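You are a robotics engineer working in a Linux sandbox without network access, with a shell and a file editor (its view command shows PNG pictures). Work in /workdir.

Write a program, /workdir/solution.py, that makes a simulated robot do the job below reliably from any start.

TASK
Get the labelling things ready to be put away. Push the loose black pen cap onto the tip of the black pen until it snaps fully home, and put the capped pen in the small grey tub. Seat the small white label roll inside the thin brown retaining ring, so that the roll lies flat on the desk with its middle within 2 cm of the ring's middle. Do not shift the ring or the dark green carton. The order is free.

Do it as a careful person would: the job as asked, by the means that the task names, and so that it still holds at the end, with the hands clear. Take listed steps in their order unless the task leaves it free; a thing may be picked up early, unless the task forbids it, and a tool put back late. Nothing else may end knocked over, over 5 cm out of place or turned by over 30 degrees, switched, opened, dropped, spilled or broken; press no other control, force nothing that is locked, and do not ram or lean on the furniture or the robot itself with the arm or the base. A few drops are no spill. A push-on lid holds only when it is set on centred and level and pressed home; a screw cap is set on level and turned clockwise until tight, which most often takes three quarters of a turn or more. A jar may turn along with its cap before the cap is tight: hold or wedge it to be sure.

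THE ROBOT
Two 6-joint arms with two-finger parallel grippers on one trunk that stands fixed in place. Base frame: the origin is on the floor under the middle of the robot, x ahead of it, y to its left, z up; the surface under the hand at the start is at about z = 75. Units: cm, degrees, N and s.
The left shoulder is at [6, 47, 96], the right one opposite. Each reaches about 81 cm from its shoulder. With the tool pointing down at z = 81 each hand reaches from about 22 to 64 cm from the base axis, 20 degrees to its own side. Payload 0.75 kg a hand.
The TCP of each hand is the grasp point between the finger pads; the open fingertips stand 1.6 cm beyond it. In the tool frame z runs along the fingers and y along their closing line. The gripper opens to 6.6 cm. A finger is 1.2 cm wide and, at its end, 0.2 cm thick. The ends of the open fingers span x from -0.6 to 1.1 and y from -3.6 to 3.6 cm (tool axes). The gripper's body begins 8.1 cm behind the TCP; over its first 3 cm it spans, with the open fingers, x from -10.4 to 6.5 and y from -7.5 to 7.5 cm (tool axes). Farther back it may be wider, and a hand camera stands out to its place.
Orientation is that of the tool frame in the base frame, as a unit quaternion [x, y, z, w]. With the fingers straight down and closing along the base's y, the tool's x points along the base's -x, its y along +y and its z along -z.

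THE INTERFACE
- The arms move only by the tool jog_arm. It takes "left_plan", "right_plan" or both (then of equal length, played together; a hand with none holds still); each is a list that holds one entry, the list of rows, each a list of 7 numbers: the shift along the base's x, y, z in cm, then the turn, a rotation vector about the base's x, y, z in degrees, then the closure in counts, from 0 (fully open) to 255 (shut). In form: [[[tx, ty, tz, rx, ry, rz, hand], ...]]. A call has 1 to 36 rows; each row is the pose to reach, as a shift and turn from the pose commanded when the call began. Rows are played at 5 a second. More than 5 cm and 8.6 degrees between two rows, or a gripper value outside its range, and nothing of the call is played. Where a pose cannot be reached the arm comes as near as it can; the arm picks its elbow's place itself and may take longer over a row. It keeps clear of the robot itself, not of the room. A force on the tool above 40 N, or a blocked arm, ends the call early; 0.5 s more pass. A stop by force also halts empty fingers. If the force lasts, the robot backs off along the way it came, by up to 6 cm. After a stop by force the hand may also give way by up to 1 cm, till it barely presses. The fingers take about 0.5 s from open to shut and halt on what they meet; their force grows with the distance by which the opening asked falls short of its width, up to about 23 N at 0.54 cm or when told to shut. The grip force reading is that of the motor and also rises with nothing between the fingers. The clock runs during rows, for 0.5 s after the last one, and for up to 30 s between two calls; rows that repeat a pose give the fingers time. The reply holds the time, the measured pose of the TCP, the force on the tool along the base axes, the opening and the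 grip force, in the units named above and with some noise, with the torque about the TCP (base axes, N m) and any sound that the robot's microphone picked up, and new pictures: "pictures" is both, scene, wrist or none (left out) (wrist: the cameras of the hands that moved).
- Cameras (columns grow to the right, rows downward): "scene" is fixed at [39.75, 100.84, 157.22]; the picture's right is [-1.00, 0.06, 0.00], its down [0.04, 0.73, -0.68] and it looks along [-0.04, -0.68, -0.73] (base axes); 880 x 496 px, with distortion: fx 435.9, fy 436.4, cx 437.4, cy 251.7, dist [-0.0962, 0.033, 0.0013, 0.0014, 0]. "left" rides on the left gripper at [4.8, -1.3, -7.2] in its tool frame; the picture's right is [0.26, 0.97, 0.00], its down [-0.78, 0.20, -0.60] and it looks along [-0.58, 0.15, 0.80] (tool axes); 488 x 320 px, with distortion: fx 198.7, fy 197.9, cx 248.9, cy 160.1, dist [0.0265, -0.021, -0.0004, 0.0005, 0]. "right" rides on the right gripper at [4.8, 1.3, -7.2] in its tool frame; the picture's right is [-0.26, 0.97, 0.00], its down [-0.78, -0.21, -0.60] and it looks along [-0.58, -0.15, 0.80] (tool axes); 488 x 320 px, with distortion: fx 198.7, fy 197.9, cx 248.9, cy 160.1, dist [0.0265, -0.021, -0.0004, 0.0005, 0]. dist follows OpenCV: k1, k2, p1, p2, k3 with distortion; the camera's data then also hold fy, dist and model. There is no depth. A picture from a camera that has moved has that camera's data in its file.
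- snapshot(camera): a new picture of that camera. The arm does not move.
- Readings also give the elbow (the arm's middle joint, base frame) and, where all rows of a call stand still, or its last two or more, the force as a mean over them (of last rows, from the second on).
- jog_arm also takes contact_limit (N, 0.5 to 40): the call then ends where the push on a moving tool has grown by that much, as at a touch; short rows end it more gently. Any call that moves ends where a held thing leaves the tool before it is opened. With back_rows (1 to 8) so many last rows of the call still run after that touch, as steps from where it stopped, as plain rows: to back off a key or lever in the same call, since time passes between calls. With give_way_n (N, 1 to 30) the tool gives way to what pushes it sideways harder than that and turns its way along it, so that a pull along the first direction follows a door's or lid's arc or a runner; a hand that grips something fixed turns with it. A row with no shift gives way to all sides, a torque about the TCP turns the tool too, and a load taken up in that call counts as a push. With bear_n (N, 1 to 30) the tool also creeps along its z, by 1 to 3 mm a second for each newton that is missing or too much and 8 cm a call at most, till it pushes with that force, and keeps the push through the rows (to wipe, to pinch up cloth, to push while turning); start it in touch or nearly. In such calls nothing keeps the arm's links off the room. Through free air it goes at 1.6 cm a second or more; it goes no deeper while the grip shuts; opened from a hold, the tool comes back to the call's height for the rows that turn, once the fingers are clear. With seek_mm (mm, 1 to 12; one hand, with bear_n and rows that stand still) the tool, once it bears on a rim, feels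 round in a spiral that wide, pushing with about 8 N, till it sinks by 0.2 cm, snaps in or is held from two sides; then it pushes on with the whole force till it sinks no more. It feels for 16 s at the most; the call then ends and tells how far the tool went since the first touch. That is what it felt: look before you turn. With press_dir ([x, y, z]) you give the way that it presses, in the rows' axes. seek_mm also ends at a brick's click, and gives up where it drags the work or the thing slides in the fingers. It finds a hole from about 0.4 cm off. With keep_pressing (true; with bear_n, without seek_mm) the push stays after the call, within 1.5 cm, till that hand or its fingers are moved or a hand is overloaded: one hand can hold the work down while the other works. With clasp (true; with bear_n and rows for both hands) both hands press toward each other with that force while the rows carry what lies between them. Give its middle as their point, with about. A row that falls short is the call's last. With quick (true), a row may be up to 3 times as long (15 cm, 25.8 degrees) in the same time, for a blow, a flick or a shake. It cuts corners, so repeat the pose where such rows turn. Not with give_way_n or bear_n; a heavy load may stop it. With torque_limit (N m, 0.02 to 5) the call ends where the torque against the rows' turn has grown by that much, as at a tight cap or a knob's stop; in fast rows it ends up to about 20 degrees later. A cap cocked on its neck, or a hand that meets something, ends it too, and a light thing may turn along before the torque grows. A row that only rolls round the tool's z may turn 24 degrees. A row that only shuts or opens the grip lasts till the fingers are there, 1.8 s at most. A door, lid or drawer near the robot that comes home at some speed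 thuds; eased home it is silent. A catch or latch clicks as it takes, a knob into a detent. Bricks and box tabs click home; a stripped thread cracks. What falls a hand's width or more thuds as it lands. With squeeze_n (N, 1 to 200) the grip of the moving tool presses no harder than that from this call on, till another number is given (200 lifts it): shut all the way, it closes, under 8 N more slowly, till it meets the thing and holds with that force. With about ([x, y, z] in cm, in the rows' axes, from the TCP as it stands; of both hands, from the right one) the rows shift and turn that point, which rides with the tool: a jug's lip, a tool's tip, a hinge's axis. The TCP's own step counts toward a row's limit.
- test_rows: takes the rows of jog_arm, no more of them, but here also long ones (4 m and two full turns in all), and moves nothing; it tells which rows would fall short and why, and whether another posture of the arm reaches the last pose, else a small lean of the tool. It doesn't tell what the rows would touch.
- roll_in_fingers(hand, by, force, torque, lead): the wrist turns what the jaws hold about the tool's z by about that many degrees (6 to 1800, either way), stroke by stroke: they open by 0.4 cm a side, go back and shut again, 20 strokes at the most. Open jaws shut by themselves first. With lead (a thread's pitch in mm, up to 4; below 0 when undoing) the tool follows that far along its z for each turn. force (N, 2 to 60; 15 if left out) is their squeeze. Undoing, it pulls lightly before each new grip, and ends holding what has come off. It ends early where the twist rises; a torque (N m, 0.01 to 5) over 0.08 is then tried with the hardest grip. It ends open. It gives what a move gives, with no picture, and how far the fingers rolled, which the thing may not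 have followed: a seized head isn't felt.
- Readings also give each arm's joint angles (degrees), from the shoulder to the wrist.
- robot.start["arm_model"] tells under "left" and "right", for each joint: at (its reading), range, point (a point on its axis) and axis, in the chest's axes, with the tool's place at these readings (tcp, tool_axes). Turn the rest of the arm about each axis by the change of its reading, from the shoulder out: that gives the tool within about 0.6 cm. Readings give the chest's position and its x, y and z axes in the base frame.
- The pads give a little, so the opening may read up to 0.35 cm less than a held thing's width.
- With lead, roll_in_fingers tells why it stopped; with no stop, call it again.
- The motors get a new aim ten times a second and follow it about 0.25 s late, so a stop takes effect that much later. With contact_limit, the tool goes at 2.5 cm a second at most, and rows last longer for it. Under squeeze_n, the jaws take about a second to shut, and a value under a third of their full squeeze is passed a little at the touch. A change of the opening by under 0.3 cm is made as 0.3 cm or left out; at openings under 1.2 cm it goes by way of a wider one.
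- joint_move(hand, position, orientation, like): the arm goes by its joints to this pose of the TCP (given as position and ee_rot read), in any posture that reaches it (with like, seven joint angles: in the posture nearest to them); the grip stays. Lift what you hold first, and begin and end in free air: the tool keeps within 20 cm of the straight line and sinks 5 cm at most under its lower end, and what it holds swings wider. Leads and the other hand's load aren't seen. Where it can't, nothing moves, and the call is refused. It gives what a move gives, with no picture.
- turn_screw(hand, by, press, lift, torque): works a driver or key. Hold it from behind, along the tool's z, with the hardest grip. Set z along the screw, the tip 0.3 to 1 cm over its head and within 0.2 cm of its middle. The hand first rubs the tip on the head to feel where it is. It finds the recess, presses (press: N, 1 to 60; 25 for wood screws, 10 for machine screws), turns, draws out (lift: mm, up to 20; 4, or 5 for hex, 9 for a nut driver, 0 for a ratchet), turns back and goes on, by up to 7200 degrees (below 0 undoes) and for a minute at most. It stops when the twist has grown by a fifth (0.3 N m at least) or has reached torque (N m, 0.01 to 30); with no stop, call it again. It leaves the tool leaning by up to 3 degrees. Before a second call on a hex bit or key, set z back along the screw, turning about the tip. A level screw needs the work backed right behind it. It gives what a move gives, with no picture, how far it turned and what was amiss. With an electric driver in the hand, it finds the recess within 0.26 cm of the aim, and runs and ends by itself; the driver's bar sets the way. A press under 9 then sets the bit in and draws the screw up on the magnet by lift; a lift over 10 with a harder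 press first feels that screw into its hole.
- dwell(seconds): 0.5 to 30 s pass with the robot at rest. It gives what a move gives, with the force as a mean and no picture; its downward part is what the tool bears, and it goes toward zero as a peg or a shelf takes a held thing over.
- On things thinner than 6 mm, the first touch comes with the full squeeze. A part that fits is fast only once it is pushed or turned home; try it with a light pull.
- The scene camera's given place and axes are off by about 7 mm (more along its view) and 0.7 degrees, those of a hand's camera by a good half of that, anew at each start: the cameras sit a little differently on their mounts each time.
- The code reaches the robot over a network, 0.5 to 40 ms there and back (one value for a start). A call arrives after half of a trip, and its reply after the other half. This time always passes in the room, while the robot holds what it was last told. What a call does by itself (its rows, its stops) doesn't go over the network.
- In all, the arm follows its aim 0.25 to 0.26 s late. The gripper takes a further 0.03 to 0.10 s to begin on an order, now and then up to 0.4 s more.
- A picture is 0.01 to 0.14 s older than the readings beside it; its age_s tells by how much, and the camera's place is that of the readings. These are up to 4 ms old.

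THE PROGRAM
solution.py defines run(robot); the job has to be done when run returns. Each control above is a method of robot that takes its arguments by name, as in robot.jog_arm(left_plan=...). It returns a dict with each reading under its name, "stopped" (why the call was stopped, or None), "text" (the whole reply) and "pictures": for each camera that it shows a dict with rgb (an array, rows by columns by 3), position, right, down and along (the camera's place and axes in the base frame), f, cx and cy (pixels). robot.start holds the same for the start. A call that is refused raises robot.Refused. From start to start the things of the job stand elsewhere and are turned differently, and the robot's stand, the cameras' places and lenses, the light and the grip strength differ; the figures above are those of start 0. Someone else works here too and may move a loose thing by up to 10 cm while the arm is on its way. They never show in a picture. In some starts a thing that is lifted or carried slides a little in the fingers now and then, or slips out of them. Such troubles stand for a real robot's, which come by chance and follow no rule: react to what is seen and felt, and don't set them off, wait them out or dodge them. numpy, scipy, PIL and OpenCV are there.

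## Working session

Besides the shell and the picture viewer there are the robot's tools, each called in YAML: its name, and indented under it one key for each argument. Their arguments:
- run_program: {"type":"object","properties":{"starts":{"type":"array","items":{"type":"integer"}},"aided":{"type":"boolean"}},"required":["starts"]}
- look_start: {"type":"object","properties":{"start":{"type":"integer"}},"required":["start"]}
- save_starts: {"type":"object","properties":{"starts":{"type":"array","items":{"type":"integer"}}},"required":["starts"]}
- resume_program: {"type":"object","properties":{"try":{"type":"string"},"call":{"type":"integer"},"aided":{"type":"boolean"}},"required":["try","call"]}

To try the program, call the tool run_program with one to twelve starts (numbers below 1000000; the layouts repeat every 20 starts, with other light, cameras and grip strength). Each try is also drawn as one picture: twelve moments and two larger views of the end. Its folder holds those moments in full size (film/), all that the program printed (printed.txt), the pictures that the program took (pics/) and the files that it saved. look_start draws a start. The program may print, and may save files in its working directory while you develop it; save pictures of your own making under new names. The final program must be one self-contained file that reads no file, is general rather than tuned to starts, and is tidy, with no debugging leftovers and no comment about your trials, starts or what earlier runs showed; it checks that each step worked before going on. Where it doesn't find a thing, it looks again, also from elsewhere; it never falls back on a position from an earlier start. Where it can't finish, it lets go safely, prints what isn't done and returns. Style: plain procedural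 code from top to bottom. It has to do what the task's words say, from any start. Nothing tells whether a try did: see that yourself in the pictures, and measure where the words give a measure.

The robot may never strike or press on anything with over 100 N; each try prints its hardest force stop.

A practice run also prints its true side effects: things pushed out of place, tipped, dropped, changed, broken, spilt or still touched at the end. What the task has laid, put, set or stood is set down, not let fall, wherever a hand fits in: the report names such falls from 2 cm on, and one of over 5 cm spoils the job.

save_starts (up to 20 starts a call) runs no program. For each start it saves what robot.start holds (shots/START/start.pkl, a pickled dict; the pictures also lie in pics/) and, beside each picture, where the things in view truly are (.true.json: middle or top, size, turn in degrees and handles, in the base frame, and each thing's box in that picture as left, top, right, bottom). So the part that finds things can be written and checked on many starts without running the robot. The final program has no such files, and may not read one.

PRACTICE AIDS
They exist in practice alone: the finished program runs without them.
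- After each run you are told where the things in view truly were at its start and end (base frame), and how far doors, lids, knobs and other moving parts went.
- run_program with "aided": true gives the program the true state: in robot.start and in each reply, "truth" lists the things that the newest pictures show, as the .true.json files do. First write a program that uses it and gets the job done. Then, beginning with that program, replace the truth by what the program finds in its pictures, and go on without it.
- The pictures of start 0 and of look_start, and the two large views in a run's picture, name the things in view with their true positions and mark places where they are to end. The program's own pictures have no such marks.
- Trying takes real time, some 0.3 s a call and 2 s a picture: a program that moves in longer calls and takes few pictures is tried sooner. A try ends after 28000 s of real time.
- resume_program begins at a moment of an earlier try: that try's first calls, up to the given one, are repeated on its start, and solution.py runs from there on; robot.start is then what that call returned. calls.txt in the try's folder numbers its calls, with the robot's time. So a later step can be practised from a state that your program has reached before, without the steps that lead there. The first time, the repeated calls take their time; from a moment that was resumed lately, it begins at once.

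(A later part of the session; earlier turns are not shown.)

```bash
cd /workdir; ls; ls dev; wc -l src/*.py; cat src/g_grasp.py
```

```text
dev
pics
runs
shots
solution.py
src
start0
v
an1.py
an10.py
an11.py
an12.py
an13.py
an14.py
an15.py
an16.py
an17.py
an18.py
an19.py
an2.py
an20.py
an21.py
an22.py
an23.py
an24.py
an25.py
an26.py
an27.py
an28.py
an29.py
an3.py
an30.py
an31.py
an32.py
an33.py
an34.py
an35.py
an4.py
an40.py
an41.py
an42.py
an43.py
an44.py
an45.py
an46.py
an5.py
an50.py
an51.py
an52.py
an53.py
an54.py
an55.py
an6.py
an7.py
an8.py
an9.py
ba.py
base.py
build.py
chk.py
crop.py
final.py
final_v1.py
fing.py
geo.py
harness.py
kin.py
layouts.py
ld.py
ld2.py
mont.py
res.py
show.py
src_v1
src_v2
src_v3
src_v4
sub.py
sum.sh
t1.py
t2.py
t3.py
t4.py
t5.py
t6.py
t7.py
t8.py
t9.py
  303 src/a_motion.py
  248 src/b_camera.py
  215 src/c_shapes.py
  138 src/d_find.py
  180 src/e_plan.py
  120 src/f_look.py
  185 src/g_grasp.py
  163 src/h_join.py
  148 src/i_jobs.py
 1700 total


# ------------------------------------------------------------------ grasping

# For each thing: the fingers' opening round it, and the least and largest gap of a good hold.
GRIPS = {"pen": (2.2, 0.6, 1.2), "cap": (2.2, 0.6, 1.5), "roll": (4.4, 2.3, 3.6)}
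OWNER = {"pen": "left", "cap": "right"}
# The place along each rod where it is held.
GRIP_AT = {"pen": 0.7, "cap": 0.0}
# How high over its goal a hand stops for its last look at each thing.
HOVER = {"pen": 2.5, "cap": 2.5, "roll": 2.5, "ring": 3.0, "tub": 7.5}
ROLLS = (0, -5, 5, -10, 10, -15, 15, -20, 20)


def rod_grasp(hand, name, leans):
    """The first of some tool leans with which a hand can take a rod, as a pose of the tool, or None."""
    place, axes = THINGS[name]
    heading = heading_of(axes[:, 0])
    for margin, (about, tilt, roll, over) in itertools.product((0.05, -0.1), leans):
        tool = lean(heading + about, tilt, roll, over)
        up = turn(flat(heading + about) * roll) @ UP
        end = PAD_END @ tool.T
        level = place + GRIP_AT[name] * flat(heading) - (end.mean(0) if tilt < 5 else end[(end @ up).argmin()])
        if posture(hand, level, tool, 5) is None or distances(level + BODY @ tool.T, name).min() < 0.7:
            continue
        stroke = np.vstack([fingers_at(level, tool, gap) for gap in np.linspace(1, GRIPS[name][0], 5)])
        for depth in (0.4, 0.32, 0.24, 0.16):
            if distances(stroke - depth * up, name).min() > (margin if roll else min(margin, 0)):
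                note("grasp", about, tilt, roll, over, depth)
                return level - depth * up, tool
    return None


def join_grasp(hand, name):
    """A grasp that leaves the working end of a rod free and in the camera's sight."""
    return rod_grasp(hand, name, [(0, tilt, roll, True) for roll in ROLLS for tilt in (45, 40, 35)])


def any_grasp(hand, name):
    """A grasp on a rod, as upright as its place allows."""
    return rod_grasp(hand, name, [(about, tilt, roll, over) for roll in ROLLS for tilt in (0, 15, 30)
                                  for about in (0, 180) for over in (True, False)])


def roll_grasp(hand, name):
    """A grasp on the roll's wall, with one finger in its core."""
    place, poses = THINGS[name][0], []
    away = heading_of(place - ARMS[hand]["points"][1])
    for tilt, about, over, side in itertools.product((0, 12, 24), range(-90, 91, 15), (False, True), (-1, 1)):
        tool = lean(away + about, tilt, 0, over)
        tcp = place - UP * 0.7 - tool @ [0.3, side * 2.5, 1.0]
        poses.append((tcp, tool, tilt / 12 + max(stretch(hand, tcp, tool) + 2 - EASY_REACH, 0)))
    return handiest(hand, poses, GRIPS[name][0], name)


def approach(robot, hand, name, plan):
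    """Bring a hand over a thing and see it closely there. Gives the pose that the plan has for it, or None."""
    for _ in range(4):
        if name in LOST:
            search(robot, hand, name)
        goal = plan(hand, name)
        if goal is None:
            return None
        views, hover = [], cleared(hand, goal[0] + UP * HOVER[name], goal[1])
        for stop in outlooks(hand, name, *hover)[::-1] + [hover]:
            travel(robot, hand, *stop)
            views.append(look_round(robot, hand))
        refit_carton(views)
        if find(views, name, 2.0, 0.6) and shows(views[-1], name):
            note("seen", name, THINGS[name][0], heading_of(THINGS[name][1][:, 0]))
            goal = plan(hand, name)
            if goal is not None:
                travel(robot, hand, *cleared(hand, goal[0] + UP * HOVER[name], goal[1]))
            return goal
        LOST.add(name)
    raise Trouble(f"the {name} is not where it seemed to be")


def lower(robot, hand, place, axes, height=0.5):
    """Come down to a pose close over a surface, straight from a height, without bearing on the surface."""
    glide(robot, {hand: (place + UP * (height + 0.7), axes)})
    settle(robot, {hand: (place + UP * height, axes)}, 0.12, 4)
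    for tries_left in (2, 1, 0):
        for _ in range(3):
            if pose(hand)[0][2] > place[2] + 0.08:
                glide(robot, {hand: (place, axes)}, 2)
                note("down", pose(hand)[0] - place)
        if not tries_left or pose(hand)[0][2] > place[2] - 0.12:
            break
        nudge(robot, {hand: UP * 0.12})
        note("down up", pose(hand)[0] - place)


def rise(robot, hand, height):
    place, axes = pose(hand)
    glide(robot, {hand: raised(hand, place + UP * height, axes)}, 5)


def take(robot, hand, name, plan):
    """Pick a thing up. Tells whether the plan had a grasp for it."""
    opening, least, largest = GRIPS[name]
    park(robot, other(hand))
    for tries_left in (2, 1, 0):
        set_gap(robot, hand, FULL_GAP)
        grasp = approach(robot, hand, name, plan)
        if grasp is None:
            return False
        set_gap(robot, hand, opening)
        lower(robot, hand, *grasp, 1.8 if name == "roll" else 0.5)
        if not tries_left or shows(look(robot, hand), name):
            break
        note("TROUBLE gone before closing", name)
        LOST.add(name)
        rise(robot, hand, 5)
    set_gap(robot, hand, 0)
    note("gap", name, ARMS[hand]["gap"])
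    if not least < ARMS[hand]["gap"] < largest:
        set_gap(robot, hand, opening)
        rise(robot, hand, 5)
        raise Trouble(f"the fingers missed the {name}")
    hold(hand, name, *THINGS[name])
    if name in RODS:
        centre_in_fingers(hand)
    rise(robot, hand, 5)
    return True


def centre_in_fingers(hand):
    """The shut fingers have laid a rod in the plane between them."""
    name, seat, axes = ARMS[hand]["held"]
    along = unit(axes[:, 0] * [1, 0, 1])
    across = np.array([0.0, -1.0, 0.0]) * np.sign(along[0])
    ARMS[hand]["held"] = ARMS[hand]["taken"] = name, seat * [1, 0, 1], np.c_[along, across, np.cross(along, across)]


def release(robot, hand, height=5.0):
    """Open the fingers round a thing and lift the hand off it."""
    set_gap(robot, hand, GRIPS[let_go(hand)][0])
    rise(robot, hand, height)
    set_gap(robot, hand, FULL_GAP)


def free_places(name):
    """Poses in which a thing can lie clear of the others; for a rod, the handy ones on the carton come first."""
    top = THINGS["carton"][0]
    spots = [np.r_[top[:2] + [x, y], desk_level()] for x in (-4, 1, -9) for y in (-20, 20, -28, 28)]
    if name in RODS:
        spots = [top + [x, SIDE[OWNER[name]] * y, 0] for x in (0, -3, 3) for y in (2, 0, -2)] + spots
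    handy = 45 if name == "cap" else -15
    for about, spot in itertools.product(sorted(range(-180, 180, 30), key=abs), spots):
        place, axes = spot + UP * (SHAPES[name][1] + 0.05), turn(UP * (handy + about))
        points = place * [1, 1, 0] + BULK[name] @ axes.T * [1, 1, 0] + UP * (spot[2] + 2.0)
        if distances(points, name).min() > 1.9 and np.linalg.norm((points - THINGS["ring"][0])[:, :2], axis=1).min() > 6.5:
            yield place, axes


def set_down(robot, hand):
    """Lay what a hand holds in a free place."""
    name = ARMS[hand]["held"][0]
    park(robot, other(hand))
    for place, axes in free_places(name):
        tcp, tool = tool_for(hand, place, axes)
        points = hand_at(tcp, tool, GRIPS[name][0])
        if posture(hand, tcp, tool) is not None and distances(points + UP * 0.3).min() > 0:
            travel(robot, hand, *cleared(hand, tcp + UP * 3, tool))
            lower(robot, hand, tcp + UP * max(-distances(points).min(), 0), tool)
            release(robot, hand)
            return
    raise Trouble(f"there is no place to lay the {name}")


def fetch(robot, name, plan):
    """Take a rod in its own hand; if it lies awkwardly for that, lay it down anew first. Tells whether it is held."""
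    owner = OWNER[name]
    for _ in range(3):
        if take(robot, owner, name, plan):
            return True
        helpers = [hand for hand in (owner, other(owner)) if any_grasp(hand, name)]
        if not helpers:
            break
        if ARMS[helpers[0]]["held"]:
            set_down(robot, helpers[0])
        if take(robot, helpers[0], name, any_grasp):
            set_down(robot, helpers[0])
    return False
```

```bash
cd /workdir; cat src/h_join.py src/i_jobs.py
```

```text
# ------------------------------------------------------------------- joining

JOIN_AT = np.array([44.0, 3.0, 94.0])
# The hands roll apart about the rods' line, so that their cameras see it from two sides.
JOIN_ROLLS = {"left": (-52, -44, -36), "right": (-28, -22, -16, -10)}
# For each rod: the edges and the play that the camera of its own hand measures, then those for the other hand.
GAUGES = {"pen": (nose_edges, [0.3, 0.03, 0.02, 0, 0.1, 1.0], front_edges, [0.3, 0.3, 0.3, 0, 2, 2]),
          "cap": (shell_edges, [0.3, 0.08, 0.02, 0, 0.1, 1.0], mouth_edges, [0.3, 0.3, 0.3, 0, 0.1, 0.1])}


def join_pose(hand, gap):
    """The tool's pose that holds a rod level and points it at the other rod across a gap."""
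    name, seat, seat_axes = ARMS[hand]["held"]
    end = seat + seat_axes[:, 0] * (TIP if name == "pen" else MOUTH)
    tilt = np.degrees(np.arctan2(seat_axes[2, 0], seat_axes[0, 0]))
    for roll in JOIN_ROLLS[hand]:
        tool = lean(-90 * SIDE[hand], tilt, roll, True)
        places = [JOIN_AT + [0, SIDE[hand] * apart / 2, 0] - tool @ end for apart in (gap, -2, 10)]
        if all(posture(hand, place, tool) is not None for place in places):
            return places[0], tool
    raise Trouble(f"the {name} cannot be held up for joining")


def gauge(views, hand):
    """Measure a rod in its hand with both cameras. Tells whether both saw it.

    Each view gives a plane that holds the rod's axis, so errors of the cameras' places shift both rods alike.
    """
    name, (place, axes) = ARMS[hand]["held"][0], held_pose(hand)
    own_edges, own_spread, edges, spread = GAUGES[name]
    (tcp, tool), (_, seat, seat_axes) = pose(hand), ARMS[hand]["taken"]
    across = unit(np.cross(axes[:, 0], place - views[other(hand)]["eye"]))
    slid = [(tcp + tool @ (seat + seat_axes[:, 0] * x), tool @ seat_axes) for x in (0, -0.8, 0.8)]
    shifted = [(place + axes[:, 0] * x + across * y, axes) for x in (0, -0.8, 0.8) for y in (0, -0.5, 0.5, -1, 1)]
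    fits = {hand: best_fit(views[hand], own_edges, slid, own_spread),
            other(hand): best_fit(views[other(hand)], edges, shifted, spread)}
    end = SHOULDER if name == "pen" else MOUTH
    sights = {by: fit[0] + end * fit[1][:, 0] - views[by]["eye"] for by, fit in fits.items()}
    normals = {by: unit(np.cross(sights[by], fit[1][:, 0])) for by, fit in fits.items()}
    axis = unit(np.cross(*normals.values()))
    axis *= np.sign(axis @ axes[:, 0])
    reach = (views["left"]["eye"] - views["right"]["eye"]) @ normals["left"] / (sights["right"] @ normals["left"])
    place = views["right"]["eye"] + reach * sights["right"] - end * axis
    note("gauge", name, *[x for fit in fits.values() for x in fit[2:]], "moved", (place - held_pose(hand)[0]) @ axes, np.degrees(axis @ axes)[1:])
    if fits[hand][2] < 0.35 or fits[other(hand)][2] < 0.53:
        return False
    hold(hand, name, place, turn(np.degrees(np.cross(axes[:, 0], axis))) @ axes)
    return True


def gauge_rods(robot, hands):
    views = {hand: look(robot, hand) for hand in HANDS}
    return all([gauge(views, hand) for hand in hands])


def misfit():
    """How far along the pen the cap's mouth is, and the shift that puts the pen's axis through its middle."""
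    (pen, pen_axes), (cap, cap_axes) = held_pose("left"), held_pose("right")
    mouth = cap + MOUTH * cap_axes[:, 0] - pen
    return mouth @ pen_axes[:, 0], mouth - pen_axes[:, 0] * (mouth @ pen_axes[:, 0])


def pen_at(depth):
    """The left tool's pose that has the pen on the cap's axis, with the mouth at a place along the pen."""
    pen_axes, (cap, cap_axes) = held_pose("left")[1], held_pose("right")
    axes = turn(np.degrees(np.cross(pen_axes[:, 0], -cap_axes[:, 0]))) @ pen_axes
    return tool_for("left", cap + (depth + MOUTH) * cap_axes[:, 0], axes)


def line_up(robot):
    """Bring the pen's point close before the middle of the cap's mouth. Tells whether both were seen.

    The first look is from above and beside the cap's axis, where the left camera has the mouth well in its picture.
    """
    relax(robot, "right")
    place, axes = pen_at(TIP + 1.0)
    settle(robot, {"left": (place + held_pose("left")[1][:, 2] - 1.2 * axes[:, 1], axes)}, 0.25, 4)
    if not gauge_rods(robot, HANDS):
        return False
    settle(robot, {"left": pen_at(TIP + 0.6)}, 0.1, 3)
    gauge_rods(robot, HANDS)
    settle(robot, {"left": pen_at(TIP + 0.4)}, 0.1, 3)
    return True


def thread(robot):
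    """Steer the pen's nose into the cap in small steps; where it catches on the rim, feel round for the way.

    Tells whether it went in.
    """
    axes, aimed, stalls = held_pose("left")[1], misfit()[0], 0
    while stalls < 14 and misfit()[0] > SHOULDER + 0.32:
        depth, aside = misfit()
        note("thread", depth, aside, aimed, stalls)
        step = 0.15
        if depth - aimed > 0.42:
            stalls, step = stalls + 1, 0.0
            aside = aside + axes @ turn(AXIS * 60 * stalls) @ UP * min(0.1 * stalls, 0.4)
        nudge(robot, {"left": axes[:, 0] * step + aside * 0.7})
        aimed -= step
    depth, aside = misfit()
    return depth < SHOULDER + 0.8 and np.linalg.norm(aside) < 0.5


def snapped():
    """Whether the cap was heard to snap on, and not to pop off since."""
    sounds = " ".join(HEARD)
    return sounds.rfind("snap") > sounds.rfind("pop")


def press(robot):
    """Push pen and cap together with a growing force till they snap, or slide in the fingers."""
    axis, first = held_pose("left")[1][:, 0], misfit()[0]
    starts = {hand: pose(hand)[0] for hand in HANDS}
    for force in np.arange(1.5, 12.1, 1.5):
        if snapped() or misfit()[0] < SHOULDER - 0.6:
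            break
        ahead = axis * ((first - misfit()[0]) / 2 + 0.08)
        shifts = {hand: 0.6 * (starts[hand] + SIDE[hand] * ahead - pose(hand)[0]) for hand in HANDS}
        nudge(robot, shifts, axis * force)
        note("press", force, *misfit())
    nudge(robot, {hand: np.zeros(3) for hand in HANDS})


def join(robot):
    """Push the cap in the right hand onto the pen in the left. Tells whether it snapped home.

    No camera sees how the cap is pitched between the fingers, so each round takes another guess at that.
    """
    for hand in sorted(HANDS, key=lambda hand: SIDE[hand] * pose(hand)[0][1]):
        travel(robot, hand, *join_pose(hand, 10))
    settle(robot, {hand: join_pose(hand, 3) for hand in HANDS}, 0.25)
    gauge_rods(robot, ["left"])
    settle(robot, {hand: join_pose(hand, 2) for hand in HANDS}, 0.25)
    for change in (1, 4, -8):
        place, axes = held_pose("right")
        hold("right", "cap", place, axes @ turn([0, -change, 0]))
        if line_up(robot) and thread(robot):
            press(robot)
        if snapped():
            return True
        note(look(robot, "right") and "failed round")
        for hand in HANDS:
            relax(robot, hand)
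        glide(robot, {"left": pen_at(TIP + 1.0)}, 2)
        note("back", *misfit())
    for hand in HANDS:
        ARMS[hand]["held"] = ARMS[hand]["taken"]
    glide(robot, {hand: join_pose(hand, 10) for hand in HANDS})
    return False


def leave_cap(robot):
    """Take the right hand off the cap, which the pen now carries."""
    for hand in HANDS:
        relax(robot, hand)
    ARMS["right"]["held"] = None
    set_gap(robot, "right", GRIPS["cap"][0])
    place, axes = pose("right")
    glide(robot, {"right": (place - axes[:, 2] * 3, axes)}, 4)
    glide(robot, {"right": (place - axes[:, 2] * 3 - [0, 6, 0], axes)})


# ---------------------------------------------------------------------- jobs

# The capped pen is longer than the tub's floor, so it leans from corner to corner.
PEN_SLOPE = 24.0
TUB_CORNER = np.array([5.5, 4.05, -5.25])
# How far the roll's middle may be from the ring's before the roll touches the ring.
ROLL_PLAY = 0.55


def cap_pen(robot):
    if snapped():
        return
    for name in ("pen", "cap", "pen"):
        if not holds(OWNER[name], name):
            fetch(robot, name, join_grasp)
    if not (holds("left", "pen") and holds("right", "cap")):
        raise Trouble("the pen or the cap lies where it cannot be gripped")
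    if not join(robot):
        empty_hands(robot)
        raise Trouble("the cap does not snap on")


def pen_in_tub(hand, name):
    """The tool's pose that holds the pen in the tub with its cap in a corner."""
    place, axes = THINGS[name]
    poses = []
    for x, y, roll in itertools.product((-1, 1), (-1, 1), (0, -15, 15, -30, 30)):
        corner = axes @ (TUB_CORNER * [x, y, 1])
        pen_axes = turn(UP * heading_of(corner)) @ turn([0, PEN_SLOPE, 0]) @ turn(AXIS * roll)
        poses.append((*tool_for(hand, place + corner - pen_axes[:, 0] * CAPPED_END, pen_axes), abs(roll) / 15))
    return handiest(hand, poses, GRIPS["pen"][0])


def pen_is_in_tub(views):
    """Whether some views show the pen between two corners of the tub, or flat on its floor."""
    place, axes = THINGS["tub"]
    for x, y in itertools.product((-1, 1), (-1, 1)):
        corner = axes @ (TUB_CORNER * [x, y, 1])
        pen_axes = turn(UP * heading_of(corner)) @ turn([0, PEN_SLOPE - 7, 0])
        pen, pen_axes, support, count = fit_edges(views, capped_edges, place + corner - pen_axes[:, 0] * CAPPED_END,
                                                  pen_axes, [0.4, 0.3, 0.4, 0, 3, 3])
        note("in tub", pen, support, count)
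        if support > 0.5 and count > 80:
            THINGS["pen"] = pen, pen_axes
            LOST.discard("pen")
            return True
    return False


def stow_pen(robot):
    cap_pen(robot)
    if ARMS["right"]["held"]:
        leave_cap(robot)
    park(robot, "right")
    if not ARMS["left"]["held"]:
        set_gap(robot, "left", FULL_GAP)
        if pen_is_in_tub(views_over(robot, "left", THINGS["tub"][0], [(0, -4), (0, 4)])):
            return
        if not fetch(robot, "pen", any_grasp):
            raise Trouble("the pen lies where it cannot be gripped")
    goal = approach(robot, "left", "tub", pen_in_tub)
    if goal is None:
        set_down(robot, "left")
        raise Trouble("the tub cannot be reached with this grip")
    place, axes = goal
    ahead = held_pose("left", place, axes)[1][:, 0]
    short = place - 1.5 * ahead
    glide(robot, {"left": (short + UP * 6, axes)})
    settle(robot, {"left": (short, axes)}, 0.2, 5)
    settle(robot, {"left": (place + 0.5 * ahead * [1, 1, 0], axes)}, 0.15, 2)
    note("tub", pose("left")[0] - place)
    release(robot, "left", 8)
    LOST.add("pen")
    if not pen_is_in_tub([look(robot, "left")]):
        raise Trouble("the pen is not seen in the tub")


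def roll_in_ring(hand, name):
    """The tool's pose that has the roll flat on the desk in the ring's middle."""
    place = np.r_[THINGS[name][0][:2], desk_level() + ROLL_HEIGHT]
    heading = heading_of(held_pose(hand)[1][:, 0])
    poses = [(*tool_for(hand, place, turn(UP * (heading + about))), abs(about) / 90) for about in range(-180, 180, 15)]
    return handiest(hand, poses, GRIPS["roll"][0])


def roll_is_in_ring(views):
    """Whether some views show the roll flat, and clear of the ring all round."""
    roll, axes, support, _ = fit_edges(views, roll_edges, *THINGS["roll"], [0.4, 0.4, 0.2, 2, 2, 0])
    for view in views:
        hide_roll(view, roll, axes)
    ring, _, ring_support, _ = fit_edges(views, ring_edges, *THINGS["ring"], [0.3, 0.3, 0.1, 0, 0, 0])
    note("seated", roll, axes[2, :2], support, ring, ring_support)
    THINGS["roll"] = roll, np.eye(3)
    return (support > 0.5 and ring_support > 0.3 and axes[2, 2] > np.cos(np.radians(4))
            and np.linalg.norm((roll - ring)[:2]) < ROLL_PLAY)


def seat_roll(robot):
    hand = next((hand for hand in HANDS if ARMS[hand]["held"]), None)
    hand = hand or next((hand for hand in reversed(HANDS) if take(robot, hand, "roll", roll_grasp)), None)
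    if hand is None:
        raise Trouble("the roll is out of reach")
    goal = approach(robot, hand, "ring", roll_in_ring)
    if goal is None:
        set_down(robot, hand)
        raise Trouble("the ring is out of reach")
    lower(robot, hand, *goal, 0.7)
    release(robot, hand)
    if not roll_is_in_ring(views_over(robot, hand, THINGS["ring"][0], [(0, -6), (0, 6)])):
        raise Trouble("the roll is not flat inside the ring")


def empty_hands(robot):
    for hand in HANDS:
        if ARMS[hand]["held"]:
            set_down(robot, hand)


def clear_hands(robot):
    for hand in HANDS:
        park(robot, hand)


def attempt(robot, step):
    """Try a step, and again from wherever a trouble has left things. Tells whether it was done."""
    for _ in range(5):
        try:
            step(robot)
            return True
        except (Trouble, robot.Refused) as trouble:
            note("TROUBLE", step.__name__, trouble)
            print(f"{step.__name__}: {trouble}")
    return False


def run(robot):
    set_up(robot)
    capped = stowed = seated = False
    if attempt(robot, survey):
        capped = attempt(robot, cap_pen)
        stowed = capped and attempt(robot, stow_pen)
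        seated = attempt(robot, empty_hands) and attempt(robot, seat_roll)
        attempt(robot, empty_hands)
        attempt(robot, clear_hands)
    for done, job in (capped, "cap the pen"), (stowed, "put the pen in the tub"), (seated, "seat the roll in the ring"):
        print(("done: " if done else "NOT DONE: ") + job)
```

```bash
cd /workdir; cat src/a_motion.py src/e_plan.py
```

```text
"""Cap the pen, lay it in the tub, and seat the label roll in its ring.

Units are cm and degrees. Poses are true poses in the base frame: the joint
offsets and the hand cameras' mounts are calibrated from pictures first.
"""
import itertools

import cv2
import numpy as np
from scipy.ndimage import map_coordinates
from scipy.optimize import least_squares
from scipy.spatial.transform import Rotation

HANDS = ("left", "right")
SIDE = {"left": 1, "right": -1}
UP = np.array([0.0, 0.0, 1.0])
JOINTS = [0, 1, 3, 4, 5, 6]
FULL_GAP = 6.6
WRIST_LENGTH = 20.0
# From shoulder to wrist: the most, and what an arm does with ease.
REACH, EASY_REACH = 59.5, 57.3

# A joint rests SAG * load from its aim, give or take its friction band.
SAG = np.array([0.0, 1.5, 0.95, 4.6, 2.0, 0.0])
BAND = np.array([0.13, 0.5, 0.36, 0.15, 0.22, 0.15])
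BAND_BY_LOAD = np.array([0.0, 0.68, 0.0, 0.0, 0.0, 0.0])
# N cm of torque for each degree that a joint is held from its aim.
STIFFNESS = np.array([280.0, 280.0, 280.0, 120.0, 150.0, 150.0])

ARMS = {}
HEARD = []


class Trouble(Exception):
    """A step that could not be done."""


# ---------------------------------------------------------------- kinematics

def turn(vector):
    return cv2.Rodrigues(np.radians(np.asarray(vector, float)))[0]


def turn_of(matrix):
    return Rotation.from_matrix(matrix).as_rotvec(degrees=True)


def unit(vector):
    vector = np.asarray(vector, float)
    return vector / np.maximum(np.linalg.norm(vector, axis=-1, keepdims=True), 1e-12)


def flat(heading):
    return np.array([np.cos(np.radians(heading)), np.sin(np.radians(heading)), 0.0])


def heading_of(vector):
    return np.degrees(np.arctan2(vector[1], vector[0]))


def lean(heading, tilt=0.0, roll=0.0, over=False):
    """Tool axes: the fingers lean by tilt towards the heading and roll about it.

    The hand camera rides under the fingers, or above them with over.
    """
    down = np.diag([1.0, -1.0, -1.0] if over else [-1.0, 1.0, -1.0])
    return turn([0, 0, heading]) @ turn([roll, 0, 0]) @ turn([0, -tilt, 0]) @ down


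def chain(hand, joints):
    """The tool's place and axes, and each joint's axis and a point on it."""
    arm = ARMS[hand]
    rot, shift, axes, points = np.eye(3), np.zeros(3), [], []
    for axis, point, angle in zip(arm["axes"], arm["points"], joints - arm["at"]):
        axes.append(rot @ axis)
        points.append(rot @ point + shift)
        step = turn(axis * angle)
        shift = shift + rot @ (point - step @ point)
        rot = rot @ step
    return rot @ arm["tcp"] + shift, rot @ arm["tool"], np.array(axes), np.array(points)


def solve(hand, place, axes, joints):
    """The joint angles for a pose, found from a guess nearby."""
    joints = np.array(joints, float)
    for _ in range(60):
        now, now_axes, hinges, points = chain(hand, joints)
        error = np.r_[place - now, np.radians(turn_of(axes @ now_axes.T)) * WRIST_LENGTH]
        if np.abs(error).max() < 1e-3:
            break
        jac = np.c_[np.cross(hinges, now - points), hinges * WRIST_LENGTH].T
        step = np.degrees(np.linalg.solve(jac.T @ jac + 0.05 * np.eye(6), jac.T @ error))
        joints += step * min(1.0, 10.0 / max(np.abs(step).max(), 1e-9))
    return joints


def stretch(hand, place, axes):
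    """The distance from shoulder to wrist at a pose."""
    return np.linalg.norm(place - WRIST_LENGTH * axes[:, 2] - ARMS[hand]["points"][1])


def posture(hand, place, axes, margin=10.0):
    """Joint angles for a pose, with elbow and wrist bent their usual way and some play left, or None."""
    if stretch(hand, place, axes) > REACH:
        return None
    arm = ARMS[hand]
    joints = np.array([0.0, 25.0, 75.0, 0.0, 0.0, 0.0])
    wrist = place - WRIST_LENGTH * axes[:, 2]
    joints[0] = -SIDE[hand] * heading_of(wrist - arm["points"][1])
    straight = chain(hand, joints)
    for _ in range(8):
        _, _, hinges, points = straight
        jac = np.cross(hinges[:3], points[4] - points[:3]).T
        joints[:3] += np.clip(np.degrees(np.linalg.lstsq(jac, wrist - points[4], rcond=None)[0]), -20, 20)
        straight = chain(hand, joints)
    _, tool, hinges, _ = straight
    swing = np.cross(tool[:, 2], axes[:, 2])
    joints[3] = np.degrees(np.arctan2(np.cross(hinges[4], swing) @ hinges[3], hinges[4] @ swing))
    joints[4] = np.degrees(np.arccos(np.clip(tool[:, 2] @ axes[:, 2], -1, 1)))
    _, tool, hinges, _ = chain(hand, joints)
    joints[5] = turn_of(axes @ tool.T) @ hinges[5]
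    joints = solve(hand, place, axes, joints)
    low, high = arm["range"].T
    read = joints - arm["offset"]
    if np.any(read < low + margin) or np.any(read > high - margin) or read[4] < 5 + margin:
        return None
    return joints


def pose(hand):
    """Where the tool truly is."""
    return chain(hand, ARMS[hand]["read"] + ARMS[hand]["offset"])[:2]


def load(hand, joints):
    """The weight that each joint bears, in a measure of its own."""
    tcp, _, axes, points = chain(hand, joints)
    masses = (points[[1, 2, 4]] + [points[2], points[4], tcp]) / 2
    return np.array([np.cross(masses[first:] - point, -UP).sum(0) @ axis
                     for first, axis, point in zip([0, 0, 1, 2, 2, 2], axes, points)]) / 100


# -------------------------------------------------------------------- motion

def set_up(robot):
    chest = np.array(robot.start["chest position"], float)
    for hand in HANDS:
        model = robot.start["arm_model"][hand]
        left, _, right = np.linalg.svd(np.array(model["tool_axes"]).T)
        ARMS[hand] = dict(
            at=np.array(model["at"])[JOINTS], range=np.array(model["range"])[JOINTS],
            axes=unit(np.array(model["axis"])[JOINTS]), points=np.array(model["point"])[JOINTS] + chest,
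            tcp=model["tcp"] + chest, tool=left @ right, offset=np.zeros(6), mount=np.zeros(6),
            grip=0, held=None)
    take_readings(robot.start)
    for hand in HANDS:
        forget_aim(hand)


def take_readings(reply):
    for hand in HANDS:
        axes = Rotation.from_quat(reply[hand + "_ee_rot"]).as_matrix()
        guess = np.array(reply[hand + "_joint angles"])[JOINTS]
        ARMS[hand]["read"] = solve(hand, np.array(reply[hand + "_position"]), axes, guess)
        ARMS[hand]["gap"] = reply[hand + "_finger_gap"]
    return reply


def forget_aim(hand):
    """Guess the commanded pose anew, as after a call that was cut short."""
    arm = ARMS[hand]
    arm["aim"] = arm["read"] - SAG * load(hand, arm["read"])
    arm["way"], arm["bias"], arm["push"] = np.zeros(6), np.zeros(6), np.zeros(3)


def lag(hand, joints):
    """How far the joints will rest from their aims, given the way they come and the hand's push."""
    arm, weight = ARMS[hand], load(hand, joints)
    tcp, _, axes, points = chain(hand, joints)
    give = np.cross(axes, tcp - points) @ arm["push"] / STIFFNESS
    return arm["bias"] + SAG * weight - give - arm["way"] * (BAND + BAND_BY_LOAD * np.abs(weight))


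def play(robot, aims):
    """Lead hands through lists of joint aims. A stop, or a thing that slips out, raises Trouble."""
    plans = {}
    for hand, rows in aims.items():
        place, axes = chain(hand, ARMS[hand]["aim"])[:2]
        plans[hand + "_plan"] = [[[*map(float, p - place), *map(float, turn_of(a @ axes.T)), ARMS[hand]["grip"]]
                                  for p, a in (chain(hand, aim)[:2] for aim in rows)]]
    reply = take_readings(robot.jog_arm(**plans))
    HEARD.extend(line for line in reply["text"].splitlines() if line.startswith("heard"))
    for hand, rows in aims.items():
        ARMS[hand]["aim"] = rows[-1]
        if reply["stopped"]:
            forget_aim(hand)
    for hand in HANDS:
        if ARMS[hand]["held"] and ARMS[hand]["gap"] < 0.4:
            raise Trouble(f"the {lose(hand)} slipped out of the fingers")
    if reply["stopped"]:
        raise Trouble(reply["stopped"])


def row_size(hand, first, second):
    """A step between two aims, as a share of the largest that a row may make."""
    (p, a), (q, b) = chain(hand, first)[:2], chain(hand, second)[:2]
    return max(np.linalg.norm(q - p) / 4.8, np.linalg.norm(turn_of(b @ a.T)) / 8.2)


def follow(robot, paths):
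    """Lead the joints along paths of readings, with aims that make up for friction."""
    aims = {hand: [ARMS[hand]["aim"]] for hand in paths}
    last = {hand: ARMS[hand]["read"] for hand in paths}
    for step in zip(*paths.values()):
        wanted = {}
        for hand, joints in zip(paths, step):
            moves = np.abs(joints - last[hand]) > 0.06
            ARMS[hand]["way"] = np.where(moves, np.sign(joints - last[hand]), ARMS[hand]["way"])
            last[hand] = np.where(moves, joints, last[hand])
            wanted[hand] = joints - lag(hand, joints)
        parts = int(np.ceil(max(row_size(hand, aims[hand][-1], wanted[hand]) for hand in paths) + 1e-6))
        for hand in paths:
            aims[hand] += list(np.linspace(aims[hand][-1], wanted[hand], parts + 1)[1:])
    for first in range(1, len(next(iter(aims.values()))), 36):
        play(robot, {hand: rows[first:first + 36] for hand, rows in aims.items()})
    for hand, path in paths.items():
        ARMS[hand]["bias"] += np.clip(ARMS[hand]["read"] - path[-1], -0.6, 0.6) * 0.7


def eased(count):
    share = np.arange(1, count + 1) / count
    return 0.25 * share + 0.75 * (1 - np.cos(np.pi * share)) / 2


def swing(robot, goals):
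    """Go through free air by the joints to poses, given by hand."""
    ends = {}
    for hand, (place, axes) in goals.items():
        joints = posture(hand, place, axes, 2)
        if joints is None:
            raise Trouble(f"the {hand} hand cannot reach {np.round(place)}")
        ends[hand] = joints - ARMS[hand]["offset"]
    count = 2 + int(max(np.abs((ends[h] - ARMS[h]["read"]) / [2.5, 2.5, 4, 6, 5, 6]).max() for h in ends))
    follow(robot, {hand: [ARMS[hand]["read"] + (end - ARMS[hand]["read"]) * share for share in eased(count)]
                   for hand, end in ends.items()})


def glide(robot, goals, speed=8.0):
    """Go in straight lines to poses, given by hand."""
    moves = {}
    for hand, (place, axes) in goals.items():
        start, start_axes = pose(hand)
        moves[hand] = start, start_axes, place - start, turn_of(axes @ start_axes.T)
    count = 1 + int(max(max(np.linalg.norm(shift) * 5 / speed, np.linalg.norm(twist) * 1.8 / speed)
                        for _, _, shift, twist in moves.values()))
    paths = {}
    for hand, (start, start_axes, shift, twist) in moves.items():
        joints, paths[hand] = ARMS[hand]["read"] + ARMS[hand]["offset"], []
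        for share in eased(count):
            joints = solve(hand, start + shift * share, turn(twist * share) @ start_axes, joints)
            paths[hand].append(joints - ARMS[hand]["offset"])
    follow(robot, paths)


def nudge(robot, shifts, push=np.zeros(3)):
    """Shift tools a little by their first three joints; the hands may push against each other."""
    aims = {}
    for hand, shift in shifts.items():
        arm = ARMS[hand]
        tcp, _, axes, points = chain(hand, arm["read"] + arm["offset"])
        levers = np.radians(np.cross(axes, tcp - points))[:3]
        steps = np.linalg.solve(levers.T, shift)
        steps = np.r_[steps * (np.abs(steps) * np.linalg.norm(levers, axis=1) > 0.025), 0, 0, 0]
        before = lag(hand, arm["read"])
        arm["way"], arm["push"] = np.where(steps == 0, arm["way"], np.sign(steps)), SIDE[hand] * push
        aims[hand] = [arm["aim"] + steps + before - lag(hand, arm["read"])]
    play(robot, aims)


def settle(robot, goals, within=0.12, speed=8.0):
    """Glide to poses and correct till the tools are there."""
    for _ in range(3):
        glide(robot, goals, speed)
        if all(np.linalg.norm(turn_of(pose(hand)[1] @ axes.T)) < 1 for hand, (_, axes) in goals.items()):
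            break
    for _ in range(6):
        errors = {hand: place - pose(hand)[0] for hand, (place, _) in goals.items()}
        shifts = {hand: 0.8 * error / max(1, np.linalg.norm(error)) for hand, error in errors.items()
                  if np.linalg.norm(error) > within}
        if not shifts:
            break
        nudge(robot, shifts)


def relax(robot, hand):
    """Put a hand's aims in the middle of the joints' friction, where it does not creep."""
    ARMS[hand]["way"], ARMS[hand]["push"] = np.zeros(6), np.zeros(3)
    follow(robot, {hand: [ARMS[hand]["read"]]})


def set_gap(robot, hand, gap):
    ARMS[hand]["grip"] = int(round(255 * (1 - gap / FULL_GAP)))
    play(robot, {hand: [ARMS[hand]["aim"]] * 3})


# ------------------------------------------------------------------ planning

def box_points(low, high):
    grid = np.array(list(itertools.product(*(np.linspace(a, b, 2 + int((b - a) / 1.2)) for a, b in zip(low, high)))))
    return grid[((grid == low) | (grid == high)).any(1)]


BODY = np.vstack([box_points([-10.4, -7.5, -12.0], [6.5, 7.5, -8.1]), box_points([-4, -4, -24], [4, 4, -12]),
                  box_points([3, -3, -8], [7.5, 3, -6])])
PAD_END = np.array([[-0.4, 0.0, 1.6], [0.85, 0.0, 1.6]])
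FINGER = np.vstack([np.linspace(a, b, 2 + int(np.linalg.norm(b - a) / 0.5))
                    for a, b in itertools.combinations(np.vstack([FINGER_HULL, PAD_END]), 2)])
# Half the length and the radius of the room that each rod takes where it lies.
RODS = {"pen": (7.0, 0.5), "cap": (2.3, 0.7)}
# Points of what a hand carries.
BULK = {"pen": np.outer(np.linspace(-TIP, CAPPED_END, 15), AXIS), "cap": np.outer([-2.3, 0, 2.3], AXIS),
        "roll": np.vstack([circle(ROLL_RADIUS, 24)[0] - UP * depth for depth in (0, ROLL_HEIGHT)])}


def beyond(excess):
    """The distance from a solid, given how far a point lies past each of its bounds."""
    return np.linalg.norm(np.maximum(excess, 0), axis=1) + np.minimum(excess.max(1), 0)


def distances(points, ignore=None):
    """How far each point is from the desk and the things on it."""
    result = points[:, 2] - desk_level()
    for name in set(THINGS) - {"ring", ignore}:
        local = (points - THINGS[name][0]) @ THINGS[name][1]
        if name == "carton":
            excess = np.c_[np.abs(local[:, :2]) - CARTON[:2] / 2, local[:, 2]]
        elif name == "tub":
            excess = np.c_[np.abs(beyond(np.abs(local[:, :2]) - TUB[:2] / 2) + 0.3) - 0.3, local[:, 2]]
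        elif name == "roll":
            excess = np.c_[np.linalg.norm(local[:, :2], axis=1) - ROLL_RADIUS, local[:, 2]]
        else:
            excess = np.c_[np.abs(local[:, 0]), np.linalg.norm(local[:, 1:], axis=1)] - RODS[name]
        result = np.minimum(result, beyond(excess))
    return result


def desk_level():
    return THINGS["carton"][0][2] - CARTON[2] if "carton" in THINGS else DESK


def fingers_at(place, axes, gap):
    return np.vstack([finger_points(place, axes, gap, FINGER, side) for side in (-1, 1)])


def hand_at(place, axes, gap):
    return np.vstack([place + BODY @ axes.T, fingers_at(place, axes, gap)])


def holds(hand, name):
    return bool(ARMS[hand]["held"]) and ARMS[hand]["held"][0] == name


def held_pose(hand, place=None, axes=None):
    """Where the thing in a hand is, or will be with the tool at a pose."""
    if place is None:
        place, axes = pose(hand)
    _, seat, seat_axes = ARMS[hand]["held"]
    return place + axes @ seat, axes @ seat_axes


def hold(hand, name, place, axes):
    """Note that a hand holds a thing which is now at a pose."""
    tcp, tool = pose(hand)
    ARMS[hand]["held"] = name, (place - tcp) @ tool, tool.T @ axes
    THINGS.pop(name, None)


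def let_go(hand):
    """Note that a hand no longer holds its thing, and give the thing's name."""
    name = ARMS[hand]["held"][0]
    THINGS[name] = held_pose(hand)
    ARMS[hand]["held"] = None
    return name


def miss(name, place):
    """Note that a thing must be sought, beginning under a place."""
    THINGS[name] = np.r_[place[:2], DESK], np.eye(3)
    LOST.add(name)


def lose(hand):
    """Note that a hand's thing has fallen, and give the thing's name."""
    name = let_go(hand)
    miss(name, THINGS[name][0])
    return name


def tool_for(hand, place, axes):
    """The tool's pose that brings the thing in a hand to a pose."""
    _, seat, seat_axes = ARMS[hand]["held"]
    tool = axes @ seat_axes.T
    return place - tool @ seat, tool


def clearance(hand, place, axes):
    """How far a hand at a pose, with what it holds, is from everything on the desk."""
    points = [hand_at(place, axes, ARMS[hand]["gap"])]
    if ARMS[hand]["held"]:
        seat, seat_axes = held_pose(hand, place, axes)
        points.append(seat + BULK[ARMS[hand]["held"][0]] @ seat_axes.T)
    return distances(np.vstack(points)).min()


def handiest(hand, poses, gap, ignore=None):
    """Of some poses, each with a cost, the best that a hand can take with room to spare, or None."""
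    best, least = None, np.inf
    for place, axes, cost in poses:
        joints = posture(hand, place, axes) if cost < least else None
        if joints is not None:
            room = distances(hand_at(place, axes, gap), ignore).min()
            cost += (max(1.5 - room, 0) * 4 + max(35 - joints[4], 0) / 15 + max(abs(joints[5]) - 140, 0) / 15
                     + np.abs(joints[[3, 5]]).sum() / 400)
            if room > 0.4 and cost < least:
                best, least = (place, axes), cost
    return best


def raised(hand, place, axes, height=0.0):
    """A pose lifted to a height, and drawn towards the shoulder as far as the reach demands."""
    place = np.r_[place[:2], max(place[2], height)]
    inward = unit((ARMS[hand]["points"][1] - place + WRIST_LENGTH * axes[:, 2]) * [1, 1, 0])
    for _ in range(30):
        place = place + inward * 0.5 * (stretch(hand, place, axes) > EASY_REACH)
    return place, axes


def cleared(hand, place, axes):
    """A pose lifted as far as it takes to be clear of the things."""
    for rise in range(16):
        stop = raised(hand, place + UP * rise, axes)
        if clearance(hand, *stop) > 0.7:
            break
    return stop


def way_is_clear(hand, start, end, room):
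    first, last = solve(hand, *start, ARMS[hand]["read"] + ARMS[hand]["offset"]), posture(hand, *end, 2)
    return last is not None and all(clearance(hand, *chain(hand, joints)[:2]) > room
                                    for joints in np.linspace(first, last, 16))


def travel(robot, hand, place, axes):
    """Go to a pose by a way that leads over the things on the desk."""
    near = np.linalg.norm(place - pose(hand)[0]) < 9 and np.linalg.norm(turn_of(axes @ pose(hand)[1].T)) < 10
    for height in np.arange(DESK, DESK + 36, 3.0):
        start, end = raised(hand, *pose(hand), height), raised(hand, place, axes, height)
        if way_is_clear(hand, start, end, 0.6 if near else 2.0):
            break
    else:
        raise Trouble(f"the {hand} hand has no way to {np.round(place)}")
    if np.linalg.norm(start[0] - pose(hand)[0]) > 0.3:
        glide(robot, {hand: start}, 10)
    swing(robot, {hand: end})
    if np.linalg.norm(end[0] - place) > 0.3:
        glide(robot, {hand: (place, axes)}, 10)


def mirrored(hand, place, heading, tilt, roll, over):
    """A pose given for the left hand, for either hand."""
    side = SIDE[hand]
    return np.array(place) * [1.0, side, 1.0], lean(heading * side, tilt, roll * side, over)


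def other(hand):
    return HANDS[hand == "left"]


def park(robot, hand):
    """Take a hand out of the other's way."""
    place, axes = mirrored(hand, (42, 30, 100), -90, 45, 0, True)
    if np.linalg.norm(place - pose(hand)[0]) > 2:
        travel(robot, hand, place, axes)
```

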